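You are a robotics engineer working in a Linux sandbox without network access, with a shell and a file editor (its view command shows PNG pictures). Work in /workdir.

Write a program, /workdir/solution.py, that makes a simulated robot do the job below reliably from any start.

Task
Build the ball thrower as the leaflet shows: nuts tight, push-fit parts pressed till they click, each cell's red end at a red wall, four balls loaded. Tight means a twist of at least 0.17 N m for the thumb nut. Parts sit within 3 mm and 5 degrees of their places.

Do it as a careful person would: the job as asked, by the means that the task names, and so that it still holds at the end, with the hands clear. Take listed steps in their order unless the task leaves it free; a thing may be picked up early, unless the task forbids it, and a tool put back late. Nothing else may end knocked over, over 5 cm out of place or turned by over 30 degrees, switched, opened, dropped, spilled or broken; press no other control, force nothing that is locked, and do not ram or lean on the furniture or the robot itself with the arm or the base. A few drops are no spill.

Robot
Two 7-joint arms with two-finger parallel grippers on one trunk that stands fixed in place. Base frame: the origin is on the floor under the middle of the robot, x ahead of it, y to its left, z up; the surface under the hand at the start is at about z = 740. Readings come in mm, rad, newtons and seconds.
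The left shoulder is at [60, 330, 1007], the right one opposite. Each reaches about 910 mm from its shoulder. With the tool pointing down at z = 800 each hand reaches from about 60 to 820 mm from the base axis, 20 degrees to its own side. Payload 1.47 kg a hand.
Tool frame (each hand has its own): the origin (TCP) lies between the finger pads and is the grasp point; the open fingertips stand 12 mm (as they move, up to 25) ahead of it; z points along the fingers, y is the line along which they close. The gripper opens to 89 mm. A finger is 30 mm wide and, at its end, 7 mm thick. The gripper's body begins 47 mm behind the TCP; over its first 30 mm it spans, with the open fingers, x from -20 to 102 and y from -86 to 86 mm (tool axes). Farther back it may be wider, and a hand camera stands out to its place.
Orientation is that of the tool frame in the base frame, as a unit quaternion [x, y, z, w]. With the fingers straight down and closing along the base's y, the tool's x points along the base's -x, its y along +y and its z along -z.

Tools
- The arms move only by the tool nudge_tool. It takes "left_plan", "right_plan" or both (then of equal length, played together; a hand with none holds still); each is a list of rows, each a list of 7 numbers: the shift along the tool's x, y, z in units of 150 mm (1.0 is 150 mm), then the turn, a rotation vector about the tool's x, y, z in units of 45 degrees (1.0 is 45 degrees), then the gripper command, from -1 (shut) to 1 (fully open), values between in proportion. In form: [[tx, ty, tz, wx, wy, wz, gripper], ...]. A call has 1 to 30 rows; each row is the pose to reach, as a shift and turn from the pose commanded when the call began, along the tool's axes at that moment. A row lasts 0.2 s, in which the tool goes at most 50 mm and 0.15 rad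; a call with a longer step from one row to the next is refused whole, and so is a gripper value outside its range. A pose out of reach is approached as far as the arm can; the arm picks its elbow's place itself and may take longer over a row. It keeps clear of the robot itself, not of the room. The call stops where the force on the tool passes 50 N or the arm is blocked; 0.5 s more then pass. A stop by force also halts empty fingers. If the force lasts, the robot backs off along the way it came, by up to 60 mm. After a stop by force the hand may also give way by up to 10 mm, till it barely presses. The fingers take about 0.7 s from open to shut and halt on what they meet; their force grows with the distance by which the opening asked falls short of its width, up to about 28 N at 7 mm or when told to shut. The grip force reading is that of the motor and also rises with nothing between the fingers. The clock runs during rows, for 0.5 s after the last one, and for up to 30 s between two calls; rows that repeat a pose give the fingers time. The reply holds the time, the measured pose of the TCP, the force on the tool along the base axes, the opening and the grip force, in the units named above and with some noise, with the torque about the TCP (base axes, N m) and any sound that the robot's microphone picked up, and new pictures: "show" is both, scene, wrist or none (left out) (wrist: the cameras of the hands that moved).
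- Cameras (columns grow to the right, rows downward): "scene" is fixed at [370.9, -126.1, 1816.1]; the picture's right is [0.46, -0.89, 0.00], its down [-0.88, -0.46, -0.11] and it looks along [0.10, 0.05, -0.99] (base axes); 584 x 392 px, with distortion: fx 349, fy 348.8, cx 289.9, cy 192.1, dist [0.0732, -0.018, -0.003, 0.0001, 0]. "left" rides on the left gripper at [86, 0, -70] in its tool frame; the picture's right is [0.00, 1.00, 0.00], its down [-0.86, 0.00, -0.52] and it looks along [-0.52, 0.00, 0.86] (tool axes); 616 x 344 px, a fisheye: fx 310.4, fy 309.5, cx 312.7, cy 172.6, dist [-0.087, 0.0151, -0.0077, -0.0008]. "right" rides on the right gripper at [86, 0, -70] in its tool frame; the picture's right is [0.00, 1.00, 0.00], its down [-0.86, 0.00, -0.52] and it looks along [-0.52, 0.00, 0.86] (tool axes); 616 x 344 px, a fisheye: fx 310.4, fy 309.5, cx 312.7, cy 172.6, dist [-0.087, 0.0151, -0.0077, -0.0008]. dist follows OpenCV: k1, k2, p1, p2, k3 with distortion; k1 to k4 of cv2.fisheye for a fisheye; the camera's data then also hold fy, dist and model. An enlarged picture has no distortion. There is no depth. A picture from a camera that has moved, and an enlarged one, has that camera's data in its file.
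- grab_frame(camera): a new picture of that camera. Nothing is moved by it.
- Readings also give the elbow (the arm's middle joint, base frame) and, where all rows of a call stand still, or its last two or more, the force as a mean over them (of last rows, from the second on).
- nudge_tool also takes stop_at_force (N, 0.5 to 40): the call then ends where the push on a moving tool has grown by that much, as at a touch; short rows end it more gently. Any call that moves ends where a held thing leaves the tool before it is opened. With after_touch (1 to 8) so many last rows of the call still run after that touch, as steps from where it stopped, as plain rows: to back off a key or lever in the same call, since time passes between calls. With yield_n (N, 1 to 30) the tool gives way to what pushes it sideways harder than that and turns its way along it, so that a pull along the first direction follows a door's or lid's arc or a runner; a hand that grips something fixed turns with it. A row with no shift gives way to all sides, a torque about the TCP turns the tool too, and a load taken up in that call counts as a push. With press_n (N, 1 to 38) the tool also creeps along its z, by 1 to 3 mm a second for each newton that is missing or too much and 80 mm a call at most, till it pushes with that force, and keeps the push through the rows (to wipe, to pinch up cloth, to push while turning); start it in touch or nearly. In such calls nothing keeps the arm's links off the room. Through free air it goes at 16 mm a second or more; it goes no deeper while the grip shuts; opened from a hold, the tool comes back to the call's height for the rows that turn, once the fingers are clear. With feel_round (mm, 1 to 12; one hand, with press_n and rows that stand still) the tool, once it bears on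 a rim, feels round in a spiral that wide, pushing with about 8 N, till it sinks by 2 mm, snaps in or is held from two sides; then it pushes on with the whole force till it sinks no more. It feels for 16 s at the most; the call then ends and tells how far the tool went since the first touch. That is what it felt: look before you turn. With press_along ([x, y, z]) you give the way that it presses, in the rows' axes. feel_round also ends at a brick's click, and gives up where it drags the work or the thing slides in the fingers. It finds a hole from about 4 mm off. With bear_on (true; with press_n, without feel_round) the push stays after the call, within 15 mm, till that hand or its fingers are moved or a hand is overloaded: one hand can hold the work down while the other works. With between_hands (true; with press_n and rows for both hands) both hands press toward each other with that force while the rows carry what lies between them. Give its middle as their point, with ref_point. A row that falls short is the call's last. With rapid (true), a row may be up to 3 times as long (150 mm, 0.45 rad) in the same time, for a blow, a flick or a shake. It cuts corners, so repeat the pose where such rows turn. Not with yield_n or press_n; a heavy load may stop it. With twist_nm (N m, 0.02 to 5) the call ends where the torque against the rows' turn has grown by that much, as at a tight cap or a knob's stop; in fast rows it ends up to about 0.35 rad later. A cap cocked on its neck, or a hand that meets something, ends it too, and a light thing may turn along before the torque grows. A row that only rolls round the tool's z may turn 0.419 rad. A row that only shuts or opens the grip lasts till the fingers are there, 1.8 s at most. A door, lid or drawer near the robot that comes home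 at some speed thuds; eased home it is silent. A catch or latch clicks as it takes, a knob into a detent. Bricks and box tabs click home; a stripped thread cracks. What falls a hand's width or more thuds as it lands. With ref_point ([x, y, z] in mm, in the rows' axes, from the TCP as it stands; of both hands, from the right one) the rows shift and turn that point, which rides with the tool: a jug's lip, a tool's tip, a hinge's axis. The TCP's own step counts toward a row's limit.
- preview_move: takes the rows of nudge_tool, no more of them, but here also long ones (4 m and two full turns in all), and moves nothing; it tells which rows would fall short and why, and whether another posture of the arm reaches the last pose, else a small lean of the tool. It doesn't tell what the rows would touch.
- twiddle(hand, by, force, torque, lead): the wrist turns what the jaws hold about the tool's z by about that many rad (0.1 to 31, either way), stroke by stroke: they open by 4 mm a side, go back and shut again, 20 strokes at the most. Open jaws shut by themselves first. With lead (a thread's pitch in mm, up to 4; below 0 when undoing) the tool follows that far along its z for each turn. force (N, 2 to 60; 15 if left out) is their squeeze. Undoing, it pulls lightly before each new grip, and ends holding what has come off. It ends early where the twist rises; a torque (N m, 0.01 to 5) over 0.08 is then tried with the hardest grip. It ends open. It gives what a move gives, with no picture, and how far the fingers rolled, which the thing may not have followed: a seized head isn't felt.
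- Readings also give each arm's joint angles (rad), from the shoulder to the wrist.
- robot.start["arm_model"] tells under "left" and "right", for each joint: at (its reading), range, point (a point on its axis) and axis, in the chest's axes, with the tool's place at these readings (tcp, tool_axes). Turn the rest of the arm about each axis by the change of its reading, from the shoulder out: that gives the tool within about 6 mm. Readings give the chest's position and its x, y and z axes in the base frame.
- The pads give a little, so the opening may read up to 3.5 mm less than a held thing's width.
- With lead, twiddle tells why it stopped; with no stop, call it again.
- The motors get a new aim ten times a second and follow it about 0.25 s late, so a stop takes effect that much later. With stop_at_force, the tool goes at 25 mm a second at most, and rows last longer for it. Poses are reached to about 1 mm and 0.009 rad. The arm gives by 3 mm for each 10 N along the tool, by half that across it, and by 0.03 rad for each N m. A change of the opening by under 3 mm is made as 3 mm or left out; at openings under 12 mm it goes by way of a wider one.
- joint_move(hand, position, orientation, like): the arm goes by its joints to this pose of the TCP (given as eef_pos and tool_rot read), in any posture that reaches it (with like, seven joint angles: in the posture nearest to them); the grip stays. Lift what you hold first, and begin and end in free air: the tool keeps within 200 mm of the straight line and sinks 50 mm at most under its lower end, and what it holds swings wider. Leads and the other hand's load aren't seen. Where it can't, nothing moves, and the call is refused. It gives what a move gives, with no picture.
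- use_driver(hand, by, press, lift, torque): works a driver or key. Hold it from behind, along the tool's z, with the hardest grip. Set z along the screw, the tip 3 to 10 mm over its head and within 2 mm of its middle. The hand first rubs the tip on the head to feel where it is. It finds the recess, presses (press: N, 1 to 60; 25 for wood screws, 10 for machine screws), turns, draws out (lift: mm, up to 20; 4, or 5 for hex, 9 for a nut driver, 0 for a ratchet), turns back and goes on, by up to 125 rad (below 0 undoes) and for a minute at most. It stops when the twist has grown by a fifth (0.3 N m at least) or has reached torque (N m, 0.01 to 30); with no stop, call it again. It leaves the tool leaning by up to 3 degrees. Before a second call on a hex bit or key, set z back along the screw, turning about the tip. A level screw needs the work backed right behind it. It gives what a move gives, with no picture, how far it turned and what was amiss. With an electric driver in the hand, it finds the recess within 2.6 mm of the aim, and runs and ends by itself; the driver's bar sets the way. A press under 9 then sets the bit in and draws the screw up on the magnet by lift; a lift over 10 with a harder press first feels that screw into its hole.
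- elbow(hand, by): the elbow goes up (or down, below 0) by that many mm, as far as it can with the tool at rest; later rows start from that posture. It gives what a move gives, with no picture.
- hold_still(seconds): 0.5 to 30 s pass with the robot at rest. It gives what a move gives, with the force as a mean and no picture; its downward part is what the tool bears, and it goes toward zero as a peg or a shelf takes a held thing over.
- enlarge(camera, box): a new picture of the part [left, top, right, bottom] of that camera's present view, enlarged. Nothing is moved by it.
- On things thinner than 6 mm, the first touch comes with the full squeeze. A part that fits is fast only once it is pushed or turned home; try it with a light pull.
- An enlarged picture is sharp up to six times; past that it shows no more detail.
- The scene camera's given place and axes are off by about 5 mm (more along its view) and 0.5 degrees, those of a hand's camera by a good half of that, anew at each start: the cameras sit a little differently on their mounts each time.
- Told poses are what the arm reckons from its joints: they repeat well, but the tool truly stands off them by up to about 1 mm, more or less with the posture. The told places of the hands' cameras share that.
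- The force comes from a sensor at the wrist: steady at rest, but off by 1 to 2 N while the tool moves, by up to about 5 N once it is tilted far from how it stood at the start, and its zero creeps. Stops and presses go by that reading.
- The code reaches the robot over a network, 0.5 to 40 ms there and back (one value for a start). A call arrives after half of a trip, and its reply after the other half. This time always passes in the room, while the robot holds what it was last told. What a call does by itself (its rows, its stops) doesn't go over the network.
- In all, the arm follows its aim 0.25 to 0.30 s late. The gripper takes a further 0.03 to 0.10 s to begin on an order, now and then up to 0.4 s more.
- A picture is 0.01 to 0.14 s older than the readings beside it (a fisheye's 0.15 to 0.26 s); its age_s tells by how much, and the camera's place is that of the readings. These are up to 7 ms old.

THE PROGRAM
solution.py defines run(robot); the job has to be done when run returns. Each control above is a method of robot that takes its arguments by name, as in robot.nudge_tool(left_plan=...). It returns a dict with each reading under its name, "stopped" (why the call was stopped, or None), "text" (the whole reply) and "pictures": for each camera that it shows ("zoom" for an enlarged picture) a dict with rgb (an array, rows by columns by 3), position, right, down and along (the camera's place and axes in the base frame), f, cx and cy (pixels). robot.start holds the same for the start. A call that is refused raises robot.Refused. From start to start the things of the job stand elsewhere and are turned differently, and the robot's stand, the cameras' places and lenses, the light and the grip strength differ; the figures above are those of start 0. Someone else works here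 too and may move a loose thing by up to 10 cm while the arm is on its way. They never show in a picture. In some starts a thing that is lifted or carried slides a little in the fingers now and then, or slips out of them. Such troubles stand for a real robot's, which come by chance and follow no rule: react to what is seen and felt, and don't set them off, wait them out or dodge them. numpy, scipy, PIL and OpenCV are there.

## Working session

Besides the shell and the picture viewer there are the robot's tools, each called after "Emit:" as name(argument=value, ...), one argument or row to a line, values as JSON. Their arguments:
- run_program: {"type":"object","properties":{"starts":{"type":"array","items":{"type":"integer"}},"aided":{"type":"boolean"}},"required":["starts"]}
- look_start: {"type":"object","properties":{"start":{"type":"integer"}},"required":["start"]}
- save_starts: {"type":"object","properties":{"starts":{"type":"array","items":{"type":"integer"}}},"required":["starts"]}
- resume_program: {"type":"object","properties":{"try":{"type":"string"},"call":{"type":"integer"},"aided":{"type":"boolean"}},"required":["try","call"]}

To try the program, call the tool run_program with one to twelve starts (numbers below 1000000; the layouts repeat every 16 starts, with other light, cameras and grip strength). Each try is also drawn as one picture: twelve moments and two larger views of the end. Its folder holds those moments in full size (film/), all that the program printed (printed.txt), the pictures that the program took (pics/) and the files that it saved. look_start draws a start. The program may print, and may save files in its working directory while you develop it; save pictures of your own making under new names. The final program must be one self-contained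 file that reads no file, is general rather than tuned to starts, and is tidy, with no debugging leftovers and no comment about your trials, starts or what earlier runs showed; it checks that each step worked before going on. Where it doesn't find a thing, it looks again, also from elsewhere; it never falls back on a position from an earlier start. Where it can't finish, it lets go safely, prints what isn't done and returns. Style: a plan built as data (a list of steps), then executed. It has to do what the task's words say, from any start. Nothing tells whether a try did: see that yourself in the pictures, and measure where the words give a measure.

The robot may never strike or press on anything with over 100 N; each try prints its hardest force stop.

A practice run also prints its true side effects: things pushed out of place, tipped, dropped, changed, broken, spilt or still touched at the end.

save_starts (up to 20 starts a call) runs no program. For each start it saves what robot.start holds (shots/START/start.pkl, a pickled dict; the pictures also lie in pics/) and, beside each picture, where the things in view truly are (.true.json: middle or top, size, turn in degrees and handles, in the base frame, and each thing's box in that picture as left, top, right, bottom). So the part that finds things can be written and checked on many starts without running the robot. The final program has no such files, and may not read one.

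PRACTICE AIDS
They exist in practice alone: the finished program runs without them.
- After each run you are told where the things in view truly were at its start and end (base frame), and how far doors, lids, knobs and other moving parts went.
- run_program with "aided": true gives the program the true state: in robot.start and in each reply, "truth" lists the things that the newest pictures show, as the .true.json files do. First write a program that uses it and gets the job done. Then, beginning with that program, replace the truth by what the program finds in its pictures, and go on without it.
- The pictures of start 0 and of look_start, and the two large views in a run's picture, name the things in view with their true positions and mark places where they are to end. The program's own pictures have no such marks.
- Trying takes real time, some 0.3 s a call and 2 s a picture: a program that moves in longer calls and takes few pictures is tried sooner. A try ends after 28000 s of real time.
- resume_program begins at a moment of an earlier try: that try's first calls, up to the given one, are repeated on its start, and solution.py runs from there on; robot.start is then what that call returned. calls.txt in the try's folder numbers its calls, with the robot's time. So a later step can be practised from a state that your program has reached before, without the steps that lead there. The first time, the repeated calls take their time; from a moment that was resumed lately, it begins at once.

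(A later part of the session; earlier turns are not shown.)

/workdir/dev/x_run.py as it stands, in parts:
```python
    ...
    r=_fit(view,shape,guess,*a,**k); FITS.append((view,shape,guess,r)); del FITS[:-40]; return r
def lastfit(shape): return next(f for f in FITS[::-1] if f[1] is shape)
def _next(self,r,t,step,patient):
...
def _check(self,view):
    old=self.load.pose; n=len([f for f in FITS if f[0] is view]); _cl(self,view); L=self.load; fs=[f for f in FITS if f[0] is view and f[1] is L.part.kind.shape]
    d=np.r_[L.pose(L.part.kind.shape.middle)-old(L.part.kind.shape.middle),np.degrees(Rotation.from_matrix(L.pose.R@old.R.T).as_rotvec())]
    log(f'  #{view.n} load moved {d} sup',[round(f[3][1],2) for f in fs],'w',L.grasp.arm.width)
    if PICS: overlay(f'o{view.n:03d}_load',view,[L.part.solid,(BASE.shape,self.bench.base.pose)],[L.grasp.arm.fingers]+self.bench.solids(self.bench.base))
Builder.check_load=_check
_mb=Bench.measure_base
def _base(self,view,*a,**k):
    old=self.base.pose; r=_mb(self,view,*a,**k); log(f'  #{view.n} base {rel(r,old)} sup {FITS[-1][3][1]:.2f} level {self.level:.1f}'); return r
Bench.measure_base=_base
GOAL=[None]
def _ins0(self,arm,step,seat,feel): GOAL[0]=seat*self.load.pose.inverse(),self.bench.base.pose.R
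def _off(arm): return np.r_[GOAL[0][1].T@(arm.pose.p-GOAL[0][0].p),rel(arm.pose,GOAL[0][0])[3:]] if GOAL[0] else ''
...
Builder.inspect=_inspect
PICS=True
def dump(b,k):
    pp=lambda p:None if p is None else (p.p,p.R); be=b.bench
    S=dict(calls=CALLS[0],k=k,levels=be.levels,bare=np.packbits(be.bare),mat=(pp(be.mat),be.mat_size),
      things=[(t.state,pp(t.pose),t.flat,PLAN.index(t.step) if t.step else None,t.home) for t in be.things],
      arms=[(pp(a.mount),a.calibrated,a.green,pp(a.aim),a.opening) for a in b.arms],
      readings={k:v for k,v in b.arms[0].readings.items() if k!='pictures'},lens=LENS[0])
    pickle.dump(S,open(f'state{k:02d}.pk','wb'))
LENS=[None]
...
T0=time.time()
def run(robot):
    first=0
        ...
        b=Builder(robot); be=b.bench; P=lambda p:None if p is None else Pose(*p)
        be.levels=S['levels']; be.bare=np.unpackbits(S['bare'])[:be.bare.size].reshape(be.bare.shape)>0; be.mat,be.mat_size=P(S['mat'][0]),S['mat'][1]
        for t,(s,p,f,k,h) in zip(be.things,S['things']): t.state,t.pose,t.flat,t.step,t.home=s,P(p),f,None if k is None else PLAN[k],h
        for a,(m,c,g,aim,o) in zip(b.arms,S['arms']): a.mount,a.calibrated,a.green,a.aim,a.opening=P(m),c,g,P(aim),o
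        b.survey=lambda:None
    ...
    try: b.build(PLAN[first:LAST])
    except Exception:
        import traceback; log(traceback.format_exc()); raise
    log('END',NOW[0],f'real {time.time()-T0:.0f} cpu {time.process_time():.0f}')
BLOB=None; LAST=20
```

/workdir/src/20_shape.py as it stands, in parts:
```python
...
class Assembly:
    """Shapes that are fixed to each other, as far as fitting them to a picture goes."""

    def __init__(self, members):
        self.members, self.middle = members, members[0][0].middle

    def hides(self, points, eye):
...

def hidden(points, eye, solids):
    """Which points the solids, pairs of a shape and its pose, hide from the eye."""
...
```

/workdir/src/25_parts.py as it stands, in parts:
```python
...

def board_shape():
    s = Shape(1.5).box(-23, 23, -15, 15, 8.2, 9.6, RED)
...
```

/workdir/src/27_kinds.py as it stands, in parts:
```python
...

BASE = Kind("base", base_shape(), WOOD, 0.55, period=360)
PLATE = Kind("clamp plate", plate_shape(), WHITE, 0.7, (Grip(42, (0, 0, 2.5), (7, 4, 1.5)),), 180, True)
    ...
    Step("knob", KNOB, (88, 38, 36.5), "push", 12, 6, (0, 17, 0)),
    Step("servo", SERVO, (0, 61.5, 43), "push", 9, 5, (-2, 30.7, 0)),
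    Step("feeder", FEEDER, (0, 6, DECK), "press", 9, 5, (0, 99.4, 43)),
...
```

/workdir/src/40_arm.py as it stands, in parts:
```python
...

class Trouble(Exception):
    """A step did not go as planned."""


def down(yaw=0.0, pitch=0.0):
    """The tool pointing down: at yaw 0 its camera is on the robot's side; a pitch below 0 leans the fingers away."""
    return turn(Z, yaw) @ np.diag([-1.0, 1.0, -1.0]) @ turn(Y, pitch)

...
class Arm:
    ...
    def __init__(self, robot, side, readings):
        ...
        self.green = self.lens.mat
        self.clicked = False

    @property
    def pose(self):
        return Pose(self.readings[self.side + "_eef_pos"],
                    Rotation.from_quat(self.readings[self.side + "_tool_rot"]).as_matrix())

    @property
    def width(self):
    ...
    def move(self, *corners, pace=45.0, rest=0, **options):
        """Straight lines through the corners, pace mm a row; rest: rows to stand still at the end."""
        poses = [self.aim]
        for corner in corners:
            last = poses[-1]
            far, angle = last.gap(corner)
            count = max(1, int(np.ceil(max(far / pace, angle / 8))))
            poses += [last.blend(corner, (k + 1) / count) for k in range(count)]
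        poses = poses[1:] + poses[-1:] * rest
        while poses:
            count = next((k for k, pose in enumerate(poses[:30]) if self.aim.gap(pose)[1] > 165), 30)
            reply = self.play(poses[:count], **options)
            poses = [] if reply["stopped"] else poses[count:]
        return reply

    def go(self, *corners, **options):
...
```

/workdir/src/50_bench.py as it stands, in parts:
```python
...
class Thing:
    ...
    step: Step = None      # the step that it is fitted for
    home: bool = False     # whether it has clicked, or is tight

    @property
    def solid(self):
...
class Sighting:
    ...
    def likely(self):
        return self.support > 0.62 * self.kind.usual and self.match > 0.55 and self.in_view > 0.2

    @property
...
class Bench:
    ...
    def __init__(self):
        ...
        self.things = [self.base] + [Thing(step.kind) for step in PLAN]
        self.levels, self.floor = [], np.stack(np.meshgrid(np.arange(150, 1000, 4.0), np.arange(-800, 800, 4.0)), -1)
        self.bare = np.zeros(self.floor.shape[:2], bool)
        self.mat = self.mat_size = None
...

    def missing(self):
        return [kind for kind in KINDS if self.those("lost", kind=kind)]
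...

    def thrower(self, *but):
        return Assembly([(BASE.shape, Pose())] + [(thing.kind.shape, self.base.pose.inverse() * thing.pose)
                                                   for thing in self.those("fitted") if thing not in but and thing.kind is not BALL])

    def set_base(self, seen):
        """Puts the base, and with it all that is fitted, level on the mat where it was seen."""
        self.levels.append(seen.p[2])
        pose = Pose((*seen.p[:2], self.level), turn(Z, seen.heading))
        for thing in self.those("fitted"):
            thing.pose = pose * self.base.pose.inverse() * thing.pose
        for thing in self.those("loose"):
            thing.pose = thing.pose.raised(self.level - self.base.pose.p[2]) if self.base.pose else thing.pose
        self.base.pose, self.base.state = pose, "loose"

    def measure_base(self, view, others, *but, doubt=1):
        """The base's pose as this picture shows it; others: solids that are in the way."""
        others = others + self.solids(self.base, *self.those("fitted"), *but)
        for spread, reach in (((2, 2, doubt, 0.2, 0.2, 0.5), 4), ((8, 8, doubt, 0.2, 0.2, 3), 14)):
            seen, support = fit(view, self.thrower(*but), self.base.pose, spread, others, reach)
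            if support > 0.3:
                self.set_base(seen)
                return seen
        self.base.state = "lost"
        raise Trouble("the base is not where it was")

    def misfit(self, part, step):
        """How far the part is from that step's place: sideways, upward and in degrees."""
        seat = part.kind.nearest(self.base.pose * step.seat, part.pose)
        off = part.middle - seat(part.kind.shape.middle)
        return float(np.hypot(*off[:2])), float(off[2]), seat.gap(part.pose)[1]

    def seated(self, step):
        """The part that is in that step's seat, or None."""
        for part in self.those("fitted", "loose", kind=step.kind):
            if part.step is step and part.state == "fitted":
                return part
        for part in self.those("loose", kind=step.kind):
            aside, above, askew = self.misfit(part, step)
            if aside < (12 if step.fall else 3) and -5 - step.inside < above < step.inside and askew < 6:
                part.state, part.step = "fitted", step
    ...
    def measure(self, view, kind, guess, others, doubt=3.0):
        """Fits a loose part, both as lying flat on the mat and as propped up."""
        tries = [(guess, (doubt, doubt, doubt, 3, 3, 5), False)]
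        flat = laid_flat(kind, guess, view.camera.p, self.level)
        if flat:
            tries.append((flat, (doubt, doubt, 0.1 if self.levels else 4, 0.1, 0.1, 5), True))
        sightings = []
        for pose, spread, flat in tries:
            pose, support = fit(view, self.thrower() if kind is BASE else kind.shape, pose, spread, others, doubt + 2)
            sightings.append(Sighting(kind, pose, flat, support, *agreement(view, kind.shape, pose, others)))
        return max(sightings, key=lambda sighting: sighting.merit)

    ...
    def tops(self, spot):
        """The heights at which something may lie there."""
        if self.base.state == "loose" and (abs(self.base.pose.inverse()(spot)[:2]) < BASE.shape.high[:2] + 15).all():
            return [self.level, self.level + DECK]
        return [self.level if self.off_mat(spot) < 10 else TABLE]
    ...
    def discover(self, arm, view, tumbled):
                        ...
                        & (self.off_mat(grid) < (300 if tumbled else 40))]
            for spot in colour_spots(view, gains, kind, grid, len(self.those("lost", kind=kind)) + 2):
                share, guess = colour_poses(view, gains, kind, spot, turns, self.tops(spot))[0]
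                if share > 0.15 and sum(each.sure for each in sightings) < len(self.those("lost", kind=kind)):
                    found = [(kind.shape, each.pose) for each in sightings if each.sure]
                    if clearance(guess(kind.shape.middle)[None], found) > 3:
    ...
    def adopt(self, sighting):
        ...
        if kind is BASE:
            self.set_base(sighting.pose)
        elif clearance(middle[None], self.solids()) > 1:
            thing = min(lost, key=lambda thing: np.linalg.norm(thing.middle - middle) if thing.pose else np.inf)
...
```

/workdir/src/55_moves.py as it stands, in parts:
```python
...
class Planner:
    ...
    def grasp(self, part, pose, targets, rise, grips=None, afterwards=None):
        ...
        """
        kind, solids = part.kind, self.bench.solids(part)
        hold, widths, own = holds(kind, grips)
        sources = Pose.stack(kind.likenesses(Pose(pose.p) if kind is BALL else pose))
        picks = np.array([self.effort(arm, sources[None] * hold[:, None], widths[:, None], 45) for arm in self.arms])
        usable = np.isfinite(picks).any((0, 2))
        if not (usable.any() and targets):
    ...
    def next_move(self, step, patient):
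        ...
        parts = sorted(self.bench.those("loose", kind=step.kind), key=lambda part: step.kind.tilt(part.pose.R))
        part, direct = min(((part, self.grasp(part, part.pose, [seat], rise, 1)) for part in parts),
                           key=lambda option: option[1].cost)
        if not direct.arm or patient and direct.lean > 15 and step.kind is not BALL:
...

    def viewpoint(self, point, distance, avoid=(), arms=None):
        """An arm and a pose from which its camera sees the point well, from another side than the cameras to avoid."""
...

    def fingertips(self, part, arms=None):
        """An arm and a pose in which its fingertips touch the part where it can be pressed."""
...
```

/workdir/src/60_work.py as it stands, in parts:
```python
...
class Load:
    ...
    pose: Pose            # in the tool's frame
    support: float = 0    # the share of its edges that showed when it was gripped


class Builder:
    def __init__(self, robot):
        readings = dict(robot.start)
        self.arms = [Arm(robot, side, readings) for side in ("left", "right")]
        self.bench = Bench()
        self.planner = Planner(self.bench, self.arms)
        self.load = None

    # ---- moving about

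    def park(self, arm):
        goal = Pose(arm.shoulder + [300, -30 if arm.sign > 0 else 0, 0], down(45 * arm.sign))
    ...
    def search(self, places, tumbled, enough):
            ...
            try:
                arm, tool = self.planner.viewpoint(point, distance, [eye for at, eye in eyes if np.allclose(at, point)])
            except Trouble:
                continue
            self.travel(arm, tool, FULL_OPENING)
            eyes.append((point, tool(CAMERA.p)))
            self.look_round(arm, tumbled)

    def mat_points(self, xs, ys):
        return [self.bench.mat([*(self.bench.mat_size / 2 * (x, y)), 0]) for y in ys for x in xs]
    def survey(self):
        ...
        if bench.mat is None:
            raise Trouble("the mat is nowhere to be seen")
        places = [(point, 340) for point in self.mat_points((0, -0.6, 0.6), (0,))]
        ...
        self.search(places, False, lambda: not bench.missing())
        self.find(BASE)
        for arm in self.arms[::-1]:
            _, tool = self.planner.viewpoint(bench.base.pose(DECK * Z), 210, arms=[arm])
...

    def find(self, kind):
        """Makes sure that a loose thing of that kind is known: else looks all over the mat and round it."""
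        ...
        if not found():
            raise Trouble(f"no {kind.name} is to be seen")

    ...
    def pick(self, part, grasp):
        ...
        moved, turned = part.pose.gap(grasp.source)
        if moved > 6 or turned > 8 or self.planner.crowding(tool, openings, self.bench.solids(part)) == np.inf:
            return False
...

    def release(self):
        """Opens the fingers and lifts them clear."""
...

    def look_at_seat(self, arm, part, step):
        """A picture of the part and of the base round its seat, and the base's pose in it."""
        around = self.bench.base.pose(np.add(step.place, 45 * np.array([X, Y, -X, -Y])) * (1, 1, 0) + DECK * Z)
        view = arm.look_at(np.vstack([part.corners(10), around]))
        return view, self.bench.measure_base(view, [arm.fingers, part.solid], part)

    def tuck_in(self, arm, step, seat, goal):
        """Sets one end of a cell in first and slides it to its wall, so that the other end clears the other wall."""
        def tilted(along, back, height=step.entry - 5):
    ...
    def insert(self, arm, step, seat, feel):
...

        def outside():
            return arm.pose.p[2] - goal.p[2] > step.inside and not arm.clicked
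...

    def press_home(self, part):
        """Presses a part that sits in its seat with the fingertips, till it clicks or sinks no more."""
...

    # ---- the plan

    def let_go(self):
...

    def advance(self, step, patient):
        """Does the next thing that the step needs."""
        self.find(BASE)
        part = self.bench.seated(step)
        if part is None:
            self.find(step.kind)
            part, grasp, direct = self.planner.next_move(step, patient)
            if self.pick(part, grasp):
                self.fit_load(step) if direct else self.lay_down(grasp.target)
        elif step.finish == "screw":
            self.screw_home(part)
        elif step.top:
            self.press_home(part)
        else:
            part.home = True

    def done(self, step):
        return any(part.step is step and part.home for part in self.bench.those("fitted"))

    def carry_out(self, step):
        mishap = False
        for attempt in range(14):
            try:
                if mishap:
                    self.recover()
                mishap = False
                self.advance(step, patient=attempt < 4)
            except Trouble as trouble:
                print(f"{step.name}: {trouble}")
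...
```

```bash
cd /workdir && cp -r src dev/src_021 && python3 - <<'E'
import re
def sub(f,a,b,n=1):
    s=open(f).read(); assert s.count(a)==n,(f,a,s.count(a)); open(f,'w').write(s.replace(a,b))
f='src/20_shape.py'
sub(f,'''    """Shapes that are fixed to each other, as far as fitting them to a picture goes."""

    def __init__(self, members):
        self.members, self.middle = members, members[0][0].middle
''','''    """A shape with others fixed to it, as far as pictures go: it has the edges of all, and the skin of the first."""

    def __init__(self, shape, fixed):
        self.members = [(shape, Pose()), *fixed]
        self.middle, self.points, self.normals, self.colours = shape.middle, shape.points, shape.normals, shape.colours
''')
sub(f,'''def hidden(points, eye, solids):''','''class Squashed:
    """A soft shape as it looks when it is squashed to a share of its width along one direction."""

    def __init__(self, shape, along, share):
        self.shape, self.middle = shape, shape.middle
        self.scale = np.eye(3) + (share - 1) * np.outer(along, along)

    def restored(self, points):
        return (points - self.middle) @ np.linalg.inv(self.scale) + self.middle

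    def hides(self, points, eye):
        return self.shape.hides(self.restored(points), self.restored(eye))

    def outline(self, eye):
        points, tangents, real = self.shape.outline(self.restored(eye))
        return (points - self.middle) @ self.scale + self.middle, unit(tangents @ self.scale), real


def hidden(points, eye, solids):''')
f='src/25_parts.py'
sub(f,'''def board_shape():''','''def pegs_shape():
    """The pegs that keep a cell from rolling on the mat; x runs along the cell."""
    s = Shape()
    for x, y in itertools.product((-22, 22), (-10, 10)):
        s.box(x - 3, x + 3, y - 3, y + 3, 0, 5.5, DARK, "")
    return s.done()


def board_shape():''')
f='src/27_kinds.py'
sub(f,'BASE = Kind("base", base_shape(), WOOD, 0.55, period=360)','PEGS = pegs_shape()\nBASE = Kind("base", base_shape(), WOOD, 0.52, period=360)')
sub(f,'Step("servo", SERVO, (0, 61.5, 43), "push", 9, 5, (-2, 30.7, 0))','Step("servo", SERVO, (0, 61.5, 44.8), "push", 7.5, 4, (-2, 30.7, 0))')
f='src/34_find.py'
s=open(f).read().rstrip()+'''


def greenness(view, middle, others):
    """How green the picture is where a ball with that middle would show, be it through the tube's haze."""
    points = middle + BALL.shape.points[BALL.shape.normals @ unit(view.camera.p - middle) > 0.7]
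    points = points[view.within(view.project(points)) & ~hidden(points, view.camera.p, others)]
    return -float(np.median(view.sample(view.tones[..., :2].sum(-1), points))) if len(points) else np.nan


'''
open(f,'w').write(s)
f='src/40_arm.py'
sub(f,'''class Trouble(Exception):
    """A step did not go as planned."""
''','''class Trouble(Exception):
    """Something did not go as planned; it may be tried again."""


class DeadEnd(Exception):
    """The job cannot be finished."""
''')
sub(f,'''        poses = [self.aim]
        for corner in corners:
            last = poses[-1]
            far, angle = last.gap(corner)
            count = max(1, int(np.ceil(max(far / pace, angle / 8))))
            poses += [last.blend(corner, (k + 1) / count) for k in range(count)]
        poses = poses[1:] + poses[-1:] * rest
        while poses:
            count = next((k for k, pose in enumerate(poses[:30]) if self.aim.gap(pose)[1] > 165), 30)
            reply = self.play(poses[:count], **options)
            poses = [] if reply["stopped"] else poses[count:]
        return reply
''','''        ahead = [*corners, *corners[-1:] * rest]
        while ahead:
            poses = []
            for last, corner in zip([self.aim, *ahead], ahead):
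                far, angle = last.gap(corner)
                count = int(0.999 * max(far / pace, angle / 8)) + 1
                poses += [last.blend(corner, (k + 1) / count) for k in range(count)]
            count = next((k for k, pose in enumerate(poses[:30]) if self.aim.gap(pose)[1] > 165), 30)
            reply = self.play(poses[:count], **options)
            ahead = [] if reply["stopped"] else poses[count:]
        return reply
''')
f='src/50_bench.py'
sub(f,'''    home: bool = False     # whether it has clicked, or is tight
''','''    home: bool = False     # whether it has clicked, or is tight
    missed: list = field(default_factory=list)   # the tool's poses in the grasps that failed on it
''')
sub(f,'''        return self.support > 0.62 * self.kind.usual and self.match > 0.55 and self.in_view > 0.2
''','''        edges = self.support / self.kind.usual
        return self.in_view > 0.2 and (edges > 0.62 and self.match > 0.55 or edges > 0.9 and self.match > 0.35)
''')
sub(f,'''        self.levels, self.floor = [], np.stack(np.meshgrid(np.arange(150, 1000, 4.0), np.arange(-800, 800, 4.0)), -1)
''','''        self.level = TABLE + 5   # the height of the mat's top
        self.floor = np.stack(np.meshgrid(np.arange(150, 1000, 4.0), np.arange(-800, 800, 4.0)), -1)
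''')
sub(f,'''    @property
    def level(self):
        """The height of the mat's top."""
        return float(np.median(self.levels)) if self.levels else TABLE + 5

''','')
sub(f,'''    def missing(self):''','''    def obstacles(self, part):
        """What the fingers must keep clear of when they take that part."""
        along = part.pose.R[:, 2]
        pegs = Pose((*part.middle[:2], self.level), turn(Z, np.degrees(np.arctan2(along[1], along[0]))))
        return self.solids(part) + [(PEGS, pegs)] * (part.kind is CELL and abs(along[2]) < 0.2)

    def missing(self):''')
a=open(f).read(); i=a.index('    def thrower(self'); j=a.index('    def misfit(')
a=a[:i]+'''    def thrower(self, *but):
        return Assembly(BASE.shape, [(thing.kind.shape, self.base.pose.inverse() * thing.pose)
                                     for thing in self.those("fitted") if thing not in but and thing.kind is not BALL])

    def set_level(self, level):
        for thing in self.those("loose", "fitted"):
            thing.pose = thing.pose.raised(level - self.level)
        self.level = level

    def set_base(self, at, heading):
        """Puts the base, and with it all that is fitted, flat on the mat."""
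        pose = Pose((*at[:2], self.level), turn(Z, heading))
        for thing in self.those("fitted"):
            thing.pose = pose * self.base.pose.inverse() * thing.pose
        self.base.pose, self.base.state = pose, "loose"

    def over_base(self, point):
        return self.base.pose is not None and (abs(self.base.pose.inverse()(point)[:2]) < BASE.shape.high[:2] + 15).all()

    def measure_base(self, view, focus, others, *but):
        """Measures the base round the focus, a point in its frame; others: solids that are in the way.

        A picture tells distances poorly, so its camera is then moved along the line of sight till the base stands on the mat.
        """
        others, thrower = others + self.solids(self.base, *self.those("fitted"), *but), self.thrower(*but)
        near, far = (fit(view, thrower, self.base.pose, (doubt, doubt, 2, 0.2, 0.2, doubt / 3), others, 2 * doubt)
                     for doubt in (2, 7))
        seen, support = far if far[1] > max(near[1] + 0.02, 0.27) else near
        if support < 0.21:
            self.base.state = "lost"
            raise Trouble("the base is not where it was")
        sight = seen(focus) - view.camera.p
        shift = sight * (self.level + focus[2] - seen(focus)[2]) / sight[2]
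        view.camera = view.camera.shifted(shift)
        self.set_base(seen(focus) + shift - turn(Z, seen.heading) @ focus, seen.heading)

'''+a[j:]
open(f,'w').write(a)
sub(f,'if aside < (12 if step.fall else 3) and -5 - step.inside < above < step.inside and askew < 6:','if aside < 3.5 and -5 - step.inside < above < step.inside + 1 and askew < 8:')
sub(f,'''        tries = [(guess, (doubt, doubt, doubt, 3, 3, 5), False)]
        flat = laid_flat(kind, guess, view.camera.p, self.level)
        if flat:
            tries.append((flat, (doubt, doubt, 0.1 if self.levels else 4, 0.1, 0.1, 5), True))
        sightings = []
        for pose, spread, flat in tries:
            pose, support = fit(view, self.thrower() if kind is BASE else kind.shape, pose, spread, others, doubt + 2)
            sightings.append(Sighting(kind, pose, flat, support, *agreement(view, kind.shape, pose, others)))
''','''        tries = [(guess * Pose(slide * X), (doubt, doubt, doubt, 3, 3, 5), False)
                 for slide in ((0, -5, 5, -10, 10) if kind is PLATE else (0,))]
        for pose in [laid_flat(kind, pose, view.camera.p, self.level) for pose, _, _ in tries]:
            if pose:
                tries.append((pose, (doubt, doubt, 0.1 if self.base.pose else 4, 0.1, 0.1, 5), True))
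        sightings, shape = [], self.thrower() if kind is BASE else kind.shape
        for pose, spread, flat in tries:
            pose, support = fit(view, shape, pose, spread, others, doubt + 2)
            sightings.append(Sighting(kind, pose, flat, support, *agreement(view, shape, pose, others)))
''')
sub(f,'''        if self.base.state == "loose" and (abs(self.base.pose.inverse()(spot)[:2]) < BASE.shape.high[:2] + 15).all():
''','''        if self.base.state == "loose" and self.over_base(spot):
''')
sub(f,'''            for spot in colour_spots(view, gains, kind, grid, len(self.those("lost", kind=kind)) + 2):
                share, guess = colour_poses(view, gains, kind, spot, turns, self.tops(spot))[0]
                if share > 0.15 and sum(each.sure for each in sightings) < len(self.those("lost", kind=kind)):
''','''            wanted = len(self.those("lost", kind=kind))
            guesses = [colour_poses(view, gains, kind, spot, turns, self.tops(spot))[0]
                       for spot in colour_spots(view, gains, kind, grid, wanted + 2)]
            if kind is BASE and self.base.pose and view.within(view.project(self.base.middle), 50):
                guesses = [(1, self.base.pose), *((1, guess) for _, guess in guesses)]
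            for share, guess in guesses:
                if share > 0.15 and sum(each.sure for each in sightings) < wanted:
''')
sub(f,'''            self.set_base(sighting.pose)
''','''            self.set_level(self.level if self.base.pose else sighting.pose.p[2])
            self.set_base(sighting.pose.p, sighting.pose.heading)
''')
f='src/55_moves.py'
sub(f,'''        kind, solids = part.kind, self.bench.solids(part)
        hold, widths, own = holds(kind, grips)
        sources = Pose.stack(kind.likenesses(Pose(pose.p) if kind is BALL else pose))
        picks = np.array([self.effort(arm, sources[None] * hold[:, None], widths[:, None], 45) for arm in self.arms])
''','''        kind, solids = part.kind, self.bench.obstacles(part)
        hold, widths, own = holds(kind, grips)
        sources = Pose.stack(kind.likenesses(Pose(pose.p) if kind is BALL else pose))
        tools = sources[None] * hold[:, None]
        picks = np.array([self.effort(arm, tools, widths[:, None], 45) for arm in self.arms])
        for missed in part.missed:
            alike = (abs(tools.R[..., 1] @ missed.R[:, 1]) > 0.85) & (tools.R[..., 2] @ missed.R[:, 2] > 0.96)
            picks += 3 * alike * np.maximum(0, 1 - np.linalg.norm(tools.p - missed.p, axis=-1) / 15)
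''')
sub(f,'''        part, direct = min(((part, self.grasp(part, part.pose, [seat], rise, 1)) for part in parts),
''','''        parts = [part for part in parts if self.bench.over_base(part.middle)] or parts
        part, direct = min(((part, self.grasp(part, part.pose, [seat], rise, 1)) for part in parts),
''')
a=open(f).read(); i=a.index('    def viewpoint(self'); j=a.index('    def fingertips(')
a=a[:i]+'''    def viewpoint(self, point, distance, avoid=(), arms=None, along=-Z):
        """An arm and a pose from which its camera sees the point well, from another side than the cameras to avoid."""
        sight = CAMERA.p + distance * np.array([-0.326, 0, 0.946])
        turns = [down(yaw, pitch) for yaw in range(0, 360, 15) for pitch in (-30, -15, 0, 15, 30)]
        tools = Pose.stack([Pose(point - R @ sight, R) for R in turns])
        rays = unit(tools.R @ (sight - CAMERA.p))
        costs = angle_between(rays, along) / (40 if along[2] == -1 else 8) + angle_between(tools.R[..., 2], -Z) / 40
        for eye in avoid:
            costs = costs + np.maximum(0, 30 - angle_between(rays, point - eye)) / 10
        return self.stand(tools, FULL_OPENING, self.bench.solids(), arms, costs)

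'''+a[j:]
open(f,'w').write(a)
E
tail -c 300 src/32_fit.py | cat -A | tail -5; head -c 100 src/40_arm.py
```

```text
            state = state + np.linalg.solve(slopes.T @ (slopes * trust[:, None]) + np.eye(6),$
                                            slopes.T @ (trust * misses) - state)$
    return posed(state), float(weights.mean())$
$
$
# ---------------------------------------------------------------- the arms

FULL_OPENING = 88.8
CAM
```

```bash
cd /workdir && python3 - <<'E'
def sub(f,a,b,n=1):
    s=open(f).read(); assert s.count(a)==n,(f,a,s.count(a)); open(f,'w').write(s.replace(a,b))
def between(f,a,b,new):
    s=open(f).read(); i=s.index(a); j=s.index(b,i); open(f,'w').write(s[:i]+new+s[j:])
f='src/55_moves.py'
sub(f,'avoid=(), arms=None, along=-Z):','avoid=(), arms=None, along=None):')
sub(f,'''        costs = angle_between(rays, along) / (40 if along[2] == -1 else 8) + angle_between(tools.R[..., 2], -Z) / 40
''','''        costs = angle_between(rays, -Z) / 40 if along is None else angle_between(rays, along) / 8
        costs = costs + angle_between(tools.R[..., 2], -Z) / 40
''')
f='src/40_arm.py'
sub(f,'''        self.clicked = False

    @property
    def pose''','''        self.clicked = False
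        self.level = None   # the mat's height as this arm has felt it

    @property
    def pose''')
f='src/60_work.py'
sub(f,'''    support: float = 0    # the share of its edges that showed when it was gripped

''','''    support: float = 0    # the share of its edges that showed when it was gripped

    @property
    def shape(self):
        """The part's shape as it looks in the fingers."""
        kind, share = self.part.kind, (self.grasp.arm.width + 0.7) / self.grasp.width
        return Squashed(kind.shape, self.pose.R[1], share) if kind in (WHEEL, BALL) else kind.shape

''')
sub(f,'''        self.load = None

    # ---- moving''','''        self.load = None
        self.lookout = None   # the arm, and its pose in the base's frame, from which the balls are counted
        self.empty = None     # how green the balls' places looked from there before any was loaded

    # ---- moving''')
sub(f,'''            try:
                arm, tool = self.planner.viewpoint(point, distance, [eye for at, eye in eyes if np.allclose(at, point)])
            except Trouble:
                continue
            self.travel(arm, tool, FULL_OPENING)
            eyes.append((point, tool(CAMERA.p)))
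            self.look_round(arm, tumbled)
''','''            try:
                arm, tool = self.planner.viewpoint(point, distance, [eye for at, eye in eyes if np.allclose(at, point)])
                eyes.append((point, tool(CAMERA.p)))
                self.travel(arm, tool, FULL_OPENING)
            except Trouble:
                continue
            self.look_round(arm, tumbled)
''')
sub(f,'raise Trouble("the mat is nowhere to be seen")','raise DeadEnd("the mat is nowhere to be seen")')
between(f,'''        self.find(BASE)
        for arm in self.arms[::-1]:''','    def find(self','''
    def gauge(self, arm):
        """Touches the base between the motors' cups, which tells the mat's height, and sets the arm's camera right by it."""
        bench, spot, reach = self.bench, np.array([0, -50, DECK]), finger_reach(0) - 0.6
        tools = Pose.stack([Pose(bench.base.pose(spot) + (reach + 8) * Z, down(yaw)) for yaw in range(0, 360, 15)])
        _, tool = self.planner.stand(tools, 0, bench.solids(), [arm])
        self.travel(arm, tool.raised(25), 0)
        view = arm.look_at(bench.base.corners())
        bench.measure_base(view, spot, [arm.fingers])
        touched = arm.creep(tool, tool.raised(-16), force=3)
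        level = arm.pose.p[2] - reach - DECK
        arm.go(tool.raised(25), pace=15)
        if not touched or level > bench.level + 7:
            bench.base.state = "lost"
            raise Trouble("the fingertips did not meet the base's top")
        bench.set_level(level)
        bench.measure_base(view, spot, [(hand_shape(0, False), tool.raised(25))])
        arm.mount, arm.level = view.told.inverse() * view.camera, level
        bench.set_level(np.mean([each.level for each in self.arms if each.level]))

''')
sub(f,'raise Trouble(f"no {kind.name} is to be seen")','raise DeadEnd(f"no {kind.name} is to be seen")')
between(f,'''        if moved > 6 or turned > 8''','    def release(self','''        if moved > 6 or turned > 8 or self.planner.crowding(tool, openings, self.bench.obstacles(part)) == np.inf:
            return False
        arm.creep(tool.raised(arm.pose.p[2] - tool.p[2] - 5), tool, pace=5, force=6)
        if arm.pose.gap(tool)[0] > 3:
            part.missed.append(tool)
            raise Trouble(f"the fingers met something on their way to the {kind.name}")
        arm.grip(0)
        if not arm.holds(grasp.width):
            part.missed.append(tool)
            arm.grip(openings[1])
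            raise Trouble(f"the fingers did not close on the {kind.name}")
        held = arm.pose.inverse() * part.pose
        held.p[1] = (held * grasp.hold).inverse()(held.p)[1]
        part.state, part.home, self.load = "held", False, Load(part, grasp, held)
        loose = 0.05 if part.flat else 1
        pose, self.load.support = fit(arm.look_at(part.corners(10)), self.load.shape, arm.pose * held,
                                      (1.5, 1.5, loose, loose, loose, 0.5), [arm.fingers, *self.bench.solids()])
        self.load.pose = arm.pose.inverse() * pose
        return True

    def check_load(self, view):
        """Measures how the part sits in the fingers; it may have slid since it was gripped."""
        load, arm = self.load, self.load.grasp.arm
        guess, others = arm.pose * load.pose, [arm.fingers, *self.bench.solids()]
        pose, support = fit(view, load.shape, guess, (1.5, 1, 0.05, 0.3, 0.05, 0.4), others, axes=arm.pose.R)
        if pose.gap(guess)[0] > 0.6 or support < 0.8 * load.support:
            slid, better = fit(view, load.shape, guess, (3, 1, 4, 0.5, 5, 0.5), others, 8, arm.pose.R)
            pose = slid if better > support + 0.03 else pose
        load.part.pose, load.pose = pose, arm.pose.inverse() * pose

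''')
between(f,'    def look_at_seat(','    def tuck_in(','''    def look_at_seat(self, arm, part, step):
        """A picture of the part and of the base round its seat, in which the base is measured anew."""
        around = self.bench.base.pose(np.add(step.place, 50 * np.array([X, Y, -X, -Y])) * (1, 1, 0) + DECK * Z)
        view = arm.look_at(np.vstack([part.corners(10), around]))
        self.bench.measure_base(view, np.array(step.place), [arm.fingers, part.solid], part)
        return view

''')
between(f,'''        def outside():''','    def press_home(','''        def height():
            return arm.pose.p[2] - goal.p[2]

        def outside():
            return height() > step.inside and not arm.clicked

        if step.kind is CELL:
            goal = self.tuck_in(arm, step, seat, goal)
            arm.creep(goal.raised(-2), pace=2)
        elif not arm.creep(goal.raised(step.entry + 6), goal.raised(step.entry + 3)):
            arm.creep(goal.raised(step.entry + 1.5), goal.raised(-2), pace=3 if step.entry > 20 else 2)
        if height() > step.entry + 3:
            return False
        while outside():
            before = height()
            arm.press(7)
            if height() > before - 1:
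                break
            if outside():
                arm.creep(arm.pose.raised(-2 - height()))
        if outside():
            arm.press(22 if step.finish == "push" else 10, feel)
        if step.finish == "push" and not outside() and not arm.clicked:
            arm.press(22)
        went_in = not outside()
        arm.press(1)
        return went_in

    def fit_load(self, step):
        """Carries the held part to its seat, sets it in and lets go."""
        load, arm, part = self.load, self.load.grasp.arm, self.load.part
        for feel in (2, 3.5, 5):
            seat = part.kind.nearest(self.bench.base.pose * step.handover, load.grasp.target)
            self.travel(arm, seat.raised(step.entry + 9) * load.pose.inverse())
            part.pose = arm.pose * load.pose
            self.check_load(self.look_at_seat(arm, part, step))
            seat, arm.clicked = part.kind.nearest(self.bench.base.pose * step.handover, part.pose), False
            if step.fall:
                return self.drop_in(step, seat)
            if self.insert(arm, step, seat, feel):
                break
            arm.go(arm.pose.raised(step.entry + 9 - (arm.pose * load.pose).p[2] + seat.p[2]), pace=5)
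        else:
            self.bench.base.state = "lost"
            raise Trouble("it would not go in")
        self.release()
        part.home = arm.clicked or step.finish == "rest"
        self.inspect(arm, part, step)

    def inspect(self, arm, part, step):
        """Checks that the part is in its seat, if need be from other sides. Returns its height over its place."""
        bench, kind, eyes = self.bench, part.kind, []
        guess = bench.base.pose.inverse() * kind.nearest(bench.base.pose * step.seat, part.pose)
        guess = guess.raised(np.clip(bench.misfit(part, step)[1], 0, step.inside))
        for _ in range(3):
            if eyes:
                arm, tool = self.planner.viewpoint(part.middle, 170, eyes)
                self.travel(arm, tool, FULL_OPENING)
            view, others = self.look_at_seat(arm, part, step), [arm.fingers, *bench.solids(part)]
            eyes.append(view.camera.p)
            pose, support = fit(view, kind.shape, bench.base.pose * guess, (0.5, 0.5, 3, 1, 1, 1), others, 6)
            seen = Sighting(kind, pose, False, support, *agreement(view, kind.shape, pose, others))
            if seen.likely:
                part.state, part.pose, part.flat = "loose", pose, False
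                if bench.seated(step) is part:
                    return bench.misfit(part, step)[1]
        part.state, part.home = "loose" if seen.likely else "lost", False
        raise Trouble("it is not in its seat")

''')
sub(f,'''    # ---- the plan
''','''    # ---- loading the balls

    def look_at_tube(self):
        """How green each ball's place looks from the front."""
        bench, base = self.bench, self.bench.base.pose
        if self.lookout is None:
            arm, tool = self.planner.viewpoint(base((0, 6, 135)), 220, along=base.R @ (0, 0.77, -0.64))
            self.lookout = arm, base.inverse() * tool
        arm, tool = self.lookout
        self.travel(arm, base * tool, FULL_OPENING)
        view, others = arm.look(), [arm.fingers, *bench.solids(*bench.those("fitted", kind=BALL))]
        return {step: greenness(view, base(step.place), others) for step in PLAN if step.fall}

    def drop_in(self, step, handover):
        """Lets the held ball fall into the funnel, and sees which of the places have turned greener since they were empty."""
        ball, bench = self.load.part, self.bench
        self.load.grasp.arm.creep(handover * self.load.pose.inverse())
        self.release()
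        ball.state = "lost"
        for each, green in self.look_at_tube().items():
            if green > self.empty[each] + 0.09 and not self.done(each) and bench.those("lost", kind=BALL):
                ball = ball if ball.state == "lost" else bench.those("lost", kind=BALL)[0]
                ball.state, ball.pose, ball.step, ball.home = "fitted", bench.base.pose * each.seat, each, True
        if not self.done(step):
            raise Trouble("it is not to be seen in the thrower")

    # ---- the plan
''')
between(f,'    def advance(self','def run(robot)','''    def advance(self, step, patient):
        """Does the next thing that the step needs."""
        self.find(BASE)
        for arm in self.arms[::-1]:
            if arm.level is None:
                self.gauge(arm)
        if step.fall and self.empty is None:
            self.empty = self.look_at_tube()
        part = self.bench.seated(step)
        if part is None:
            self.find(step.kind)
            part, grasp, direct = self.planner.next_move(step, patient)
            if self.pick(part, grasp):
                self.fit_load(step) if direct else self.lay_down(grasp.target)
        elif step.finish == "screw":
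            self.screw_home(part)
        elif step.top:
            self.press_home(part)
        else:
            part.home = True

    def done(self, step):
        return any(part.step is step and part.home for part in self.bench.those("fitted"))

    def carry_out(self, step):
        mishap = False
        for attempt in range(14):
            if self.done(step):
                break
            try:
                if mishap:
                    self.recover()
                mishap = False
                self.advance(step, patient=attempt < 4)
            except Trouble as trouble:
                print(f"{step.name}: {trouble}")
                mishap = True
        if not self.done(step):
            raise DeadEnd(f"giving up on the {step.name}")
        part = self.bench.seated(step)
        part.pose = part.kind.nearest(self.bench.base.pose * step.seat, part.pose)

    def build(self, plan):
        try:
            self.survey()
            for step in plan:
                self.carry_out(step)
        except (Trouble, DeadEnd) as trouble:
            print(trouble)
        for tidy in (self.let_go, *(functools.partial(self.park, arm) for arm in self.arms)):
            try:
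                tidy()
            except Trouble as trouble:
                print(trouble)
        undone = [step.name for step in plan if not self.done(step)]
        print("Not done: " + ", ".join(undone) if undone else "The thrower is built and loaded.")


''')
# dev
f='dev/x_run.py'
sub(f,"levels=be.levels,","level=be.level,")
sub(f,"arms=[(pp(a.mount),a.calibrated,a.green,pp(a.aim),a.opening) for a in b.arms]","arms=[(pp(a.mount),a.calibrated,a.green,pp(a.aim),a.opening,a.level) for a in b.arms]")
sub(f,"be.levels=S['levels'];","be.level=S['level'] if 'level' in S else 748.;")
sub(f,"for a,(m,c,g,aim,o) in zip(b.arms,S['arms']): a.mount,a.calibrated,a.green,a.aim,a.opening=P(m),c,g,P(aim),o","for a,(m,c,g,aim,o,*l) in zip(b.arms,S['arms']): a.mount,a.calibrated,a.green,a.aim,a.opening,a.level=P(m),c,g,P(aim),o,(l or [748.])[0]")
sub(f,"def lastfit(shape): return next(f for f in FITS[::-1] if f[1] is shape)","def isof(f,shape): return f[1] is shape or getattr(f[1],'shape',None) is shape\ndef lastfit(shape): return next(f for f in FITS[::-1] if isof(f,shape))")
sub(f,"if f[0] is view and f[1] is L.part.kind.shape]","if f[0] is view and isof(f,L.part.kind.shape)]")
sub(f,"[L.part.solid,(BASE.shape,self.bench.base.pose)]","[(L.shape,L.part.pose),(BASE.shape,self.bench.base.pose)]")
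between(f,"def _base(self","Bench.measure_base=","""def _base(self,view,*a,**k):
    old=self.base.pose; cam=view.camera.p
    try: _mb(self,view,*a,**k)
    finally: log(f'  #{view.n} base {rel(self.base.pose,old)[[0,1,5]]} camera dz {view.camera.p[2]-cam[2]:.1f} sup {FITS[-2][3][1]:.2f} {FITS[-1][3][1]:.2f} level {self.level:.1f}')
""")
sub(f,"PICS=True\n","""PICS=True
wrapm(Builder,'gauge',lambda self,r,t,arm: log(f'  gauged {arm.side} level {arm.level:.1f} mount {arm.mount.p}'))
wrapm(Builder,'look_at_tube',lambda self,r,t: log(f'  #{CALLS[0]} tube {self.lookout[0].side} eye {self.lookout[1](CAMERA.p)} green',np.array([r[s]-(self.empty[s] if self.empty else 0) for s in r])))
class Cap(Exception): pass
def _cap(self,*a,**k):
    if time.time()-T0>CAP: raise Cap()
wrapm(Arm,'call',None,_cap)
""")
sub(f,"""    except Exception:
        import""","""    except Cap: log('CAPPED')
    except Exception:
        import""")
sub(f,"BLOB=None; LAST=20","BLOB=None; LAST=20; CAP=2600")
E
cat > /tmp/a.py <<'E'
exec(open('/workdir/dev/t14.py').read())
for run,n,w in (('021_start0',495,32.7),('021_start0',517,32.4),('021_start0',572,33.2)):
    v=getv(run,n); tool=v.fingers[1]
    g=tool*(Pose(down()@[0,0,8-finger_reach(40)],down())).inverse()
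    for sy in ((w+.7)/40,(w+2)/40,1):
      for sp in ((1.5,1,.05,.3,.05,.4),(3,1,4,.5,5,.5)):
        p,q=fit(v,Squashed(BALL.shape,(tool.inverse()*g).R[1],sy),g,sp,[v.fingers],6,tool.R); print(n,round(sy,3),tool.inverse()(p.p)-tool.inverse()(g.p),round(q,2))
E
export OMP_NUM_THREADS=1; python3 /tmp/a.py; ./build.sh dev/x_log.py dev/x_run.py; python3 -m pyflakes solution.py 2>/dev/null | head
```

```text
495 0.835 [ 0.13 -0.2   0.26] 0.51
495 0.835 [-0.37 -0.02  0.85] 0.61
495 0.868 [ 0.4  -0.82 -0.07] 0.47
495 0.868 [-0.21 -0.54  0.65] 0.41
495 1 [0.25 0.47 0.03] 0.23
495 1 [-3.06 -1.13  2.84] 0.27
517 0.828 [ 0.23 -0.2   0.21] 0.52
517 0.828 [-0.59  0.08  1.23] 0.63
517 0.86 [ 0.52 -0.79  0.  ] 0.41
517 0.86 [-1.49  0.35  2.16] 0.31
517 1 [ 0.48 -1.76  0.  ] 0.24
517 1 [-2.8  -0.63  3.06] 0.23
572 0.848 [ 0.59 -0.48  0.09] 0.39
572 0.848 [-1.17  0.08  2.19] 0.48
572 0.88 [ 0.78 -1.01  0.05] 0.42
572 0.88 [ 0.11 -0.83  0.65] 0.37
572 1 [0.44 1.04 0.03] 0.17
572 1 [-4.2  -0.36  4.65] 0.19
2113 solution.py
```

Emit:
run_program(
  starts=[13,6],
)

```text
start 13: the program crashed; ended at 480 s after 322 calls; force stops 0; side effects: none; picture: runs/022_start13/film.png
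truly, at the start (base frame, mm): thrower base middle [652.0, 33.0, 781.0], turned -94.0 degrees; clamp plate middle [675.0, -139.0, 760.0], turned -4.0 degrees; motor middle [668.0, 202.0, 781.0], turned -94.0 degrees; spacer middle [603.0, 207.0, 764.0], turned -94.0 degrees; motor middle [672.0, 262.0, 781.0], turned -94.0 degrees; spacer middle [607.0, 262.0, 764.0], turned -94.0 degrees; practice ball middle [758.0, 347.0, 768.0], turned -94.0 degrees; practice ball middle [754.0, 277.0, 768.0], turned -94.0 degrees; practice ball middle [828.0, 342.0, 768.0], turned -94.0 degrees; practice ball middle [823.0, 272.0, 768.0], turned -94.0 degrees; thumb nut middle [617.0, 326.0, 755.0], turned -94.0 degrees; flywheel middle [790.0, -222.0, 759.0], turned -94.0 degrees; lithium cell middle [574.0, -292.0, 757.0], turned -94.0 degrees; thumb nut middle [621.0, 386.0, 755.0], turned -94.0 degrees; flywheel middle [784.0, -312.0, 759.0], turned -94.0 degrees; lithium cell middle [629.0, -296.0, 757.0], turned -94.0 degrees
truly, at the end (base frame, mm): thrower base middle [646.0, 36.0, 781.0], turned -96.0 degrees; clamp plate middle [596.0, 41.0, 800.0], turned 84.0 degrees; motor middle [590.0, -6.0, 799.0], turned -97.0 degrees; spacer middle [585.0, -54.0, 782.0], turned -118.0 degrees; motor middle [600.0, 88.0, 799.0], turned -131.0 degrees; spacer middle [606.0, 138.0, 782.0], turned -105.0 degrees; practice ball middle [758.0, 347.0, 768.0], turned -94.0 degrees; practice ball middle [753.0, 277.0, 768.0], turned -94.0 degrees; practice ball middle [828.0, 342.0, 768.0], turned -94.0 degrees; practice ball middle [823.0, 272.0, 768.0], turned -94.0 degrees; thumb nut middle [606.0, 137.0, 810.0], turned -140.0 degrees; flywheel middle [600.0, 88.0, 826.0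], turned 3.0 degrees; lithium cell middle [574.0, -292.0, 757.0], turned -94.0 degrees; thumb nut middle [586.0, -54.0, 810.0], turned -158.0 degrees; flywheel middle [590.0, -6.0, 826.0], turned -91.0 degrees; lithium cell middle [629.0, -296.0, 757.0], turned -94.0 degrees
Traceback (most recent call last):
  File "solution.py", line 2108, in run
    try: b.build(PLAN[first:LAST])
         ~~~~~~~^^^^^^^^^^^^^^^^^^
  File "solution.py", line 1972, in build
    self.carry_out(step)
    ~~~~~~~~~~~~~~^^^^^^
  File "solution.py", line 1998, in new
    t=time.process_time(); r=old(self,*a,**k)
                             ~~~^^^^^^^^^^^^^
  File "solution.py", line 1959, in carry_out
    self.advance(step, patient=attempt < 4)
    ~~~~~~~~~~~~^^^^^^^^^^^^^^^^^^^^^^^^^^^
  File "solution.py", line 1937, in advance
    part, grasp, direct = self.planner.next_move(step, patient)
                          ~~~~~~~~~~~~~~~~~~~~~~^^^^^^^^^^^^^^^
  File "solution.py", line 1998, in new
    t=time.process_time(); r=old(self,*a,**k)
                             ~~~^^^^^^^^^^^^^
  File "solution.py", line 1469, in next_move
    part, direct = min(((part, self.grasp(part, part.pose, [seat], rise, 1)) for part in parts),
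                   ~~~^^^^^^^^^^^^^^^^^^^^^^^^^^^^^^^^^^^^^^^^^^^^^^^^^^^^^^^^^^^^^^^^^^^^^^^^^^
  File "solution.py", line 1469, in <genexpr>
    part, direct = min(((part, self.grasp(part, part.pose, [seat], rise, 1)) for part in parts),
                               ~~~~~~~~~~^^^^^^^^^^^^^^^^^^^^^^^^^^^^^^^^^^
  File "solution.py", line 1411, in grasp
    kind, solids = part.kind, self.bench.obstacles(part)
                              ~~~~~~~~~~~~~~~~~~~~^^^^^^
  File "solution.py", line 1148, in obstacles
    return self.solids(part) + [(PEGS, pegs)] * (part.kind is CELL and abs(along[2]) < 0.2)
                               ~~~~~~~~~~~~~~~^~~~~~~~~~~~~~~~~~~~~~~~~~~~~~~~~~~~~~~~~~~~~
TypeError: can't multiply sequence by non-int of type 'numpy.bool'

start 6: the program crashed; ended at 502 s after 320 calls; force stops 0; side effects: none; picture: runs/022_start6/film.png
truly, at the start (base frame, mm): thrower base middle [522.0, -91.0, 781.0], turned -90.0 degrees; clamp plate middle [559.0, -261.0, 760.0], turned 0.0 degrees; motor middle [526.0, 79.0, 781.0], turned -90.0 degrees; spacer middle [461.0, 79.0, 764.0], turned -90.0 degrees; motor middle [526.0, 139.0, 781.0], turned -90.0 degrees; spacer middle [461.0, 134.0, 764.0], turned -90.0 degrees; practice ball middle [605.0, 229.0, 768.0], turned -90.0 degrees; practice ball middle [606.0, 159.0, 768.0], turned -90.0 degrees; practice ball middle [675.0, 230.0, 768.0], turned -90.0 degrees; practice ball middle [676.0, 160.0, 768.0], turned -90.0 degrees; thumb nut middle [466.0, 199.0, 755.0], turned -90.0 degrees; flywheel middle [679.0, -335.0, 759.0], turned -90.0 degrees; lithium cell middle [470.0, -421.0, 757.0], turned -90.0 degrees; thumb nut middle [465.0, 259.0, 755.0], turned -90.0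 degrees; flywheel middle [680.0, -425.0, 759.0], turned -90.0 degrees; lithium cell middle [525.0, -421.0, 757.0], turned -90.0 degrees
truly, at the end (base frame, mm): thrower base middle [514.0, -95.0, 781.0], turned -92.0 degrees; clamp plate middle [465.0, -93.0, 800.0], turned 89.0 degrees; motor middle [462.0, -141.0, 799.0], turned -110.0 degrees; motor middle [465.0, -46.0, 799.0], turned -92.0 degrees; practice ball middle [606.0, 230.0, 768.0], turned -90.0 degrees; practice ball middle [606.0, 160.0, 768.0], turned -90.0 degrees; practice ball middle [676.0, 230.0, 768.0], turned -90.0 degrees; practice ball middle [676.0, 160.0, 768.0], turned -90.0 degrees; thumb nut middle [462.0, -190.0, 810.0], turned -158.0 degrees; flywheel middle [465.0, -46.0, 826.0], turned -67.0 degrees; lithium cell middle [470.0, -421.0, 757.0], turned -90.0 degrees; thumb nut middle [467.0, 2.0, 810.0], turned -156.0 degrees; flywheel middle [462.0, -141.0, 826.0], turned -58.0 degrees; lithium cell middle [525.0, -421.0, 757.0], turned -90.0 degrees; ball chute middle [606.0, 84.0, 798.0], turned -90.0 degrees; hopper tube middle [687.0, -5.0, 808.0], turned -90.0 degrees
right thumb nut: the thumb nut is not where it was
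Traceback (most recent call last):
  File "solution.py", line 2108, in run
    try: b.build(PLAN[first:LAST])
         ~~~~~~~^^^^^^^^^^^^^^^^^^
  File "solution.py", line 1972, in build
    self.carry_out(step)
    ~~~~~~~~~~~~~~^^^^^^
  File "solution.py", line 1998, in new
    t=time.process_time(); r=old(self,*a,**k)
                             ~~~^^^^^^^^^^^^^
  File "solution.py", line 1959, in carry_out
    self.advance(step, patient=attempt < 4)
    ~~~~~~~~~~~~^^^^^^^^^^^^^^^^^^^^^^^^^^^
  File "solution.py", line 1937, in advance
    part, grasp, direct = self.planner.next_move(step, patient)
                          ~~~~~~~~~~~~~~~~~~~~~~^^^^^^^^^^^^^^^
  File "solution.py", line 1998, in new
    t=time.process_time(); r=old(self,*a,**k)
                             ~~~^^^^^^^^^^^^^
  File "solution.py", line 1469, in next_move
    part, direct = min(((part, self.grasp(part, part.pose, [seat], rise, 1)) for part in parts),
                   ~~~^^^^^^^^^^^^^^^^^^^^^^^^^^^^^^^^^^^^^^^^^^^^^^^^^^^^^^^^^^^^^^^^^^^^^^^^^^
  File "solution.py", line 1469, in <genexpr>
    part, direct = min(((part, self.grasp(part, part.pose, [seat], rise, 1)) for part in parts),
                               ~~~~~~~~~~^^^^^^^^^^^^^^^^^^^^^^^^^^^^^^^^^^
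  File "solution.py", line 1411, in grasp
    kind, solids = part.kind, self.bench.obstacles(part)
                              ~~~~~~~~~~~~~~~~~~~~^^^^^^
  File "solution.py", line 1148, in obstacles
    return self.solids(part) + [(PEGS, pegs)] * (part.kind is CELL and abs(along[2]) < 0.2)
                               ~~~~~~~~~~~~~~~^~~~~~~~~~~~~~~~~~~~~~~~~~~~~~~~~~~~~~~~~~~~~
TypeError: can't multiply sequence by non-int of type 'numpy.bool'
```

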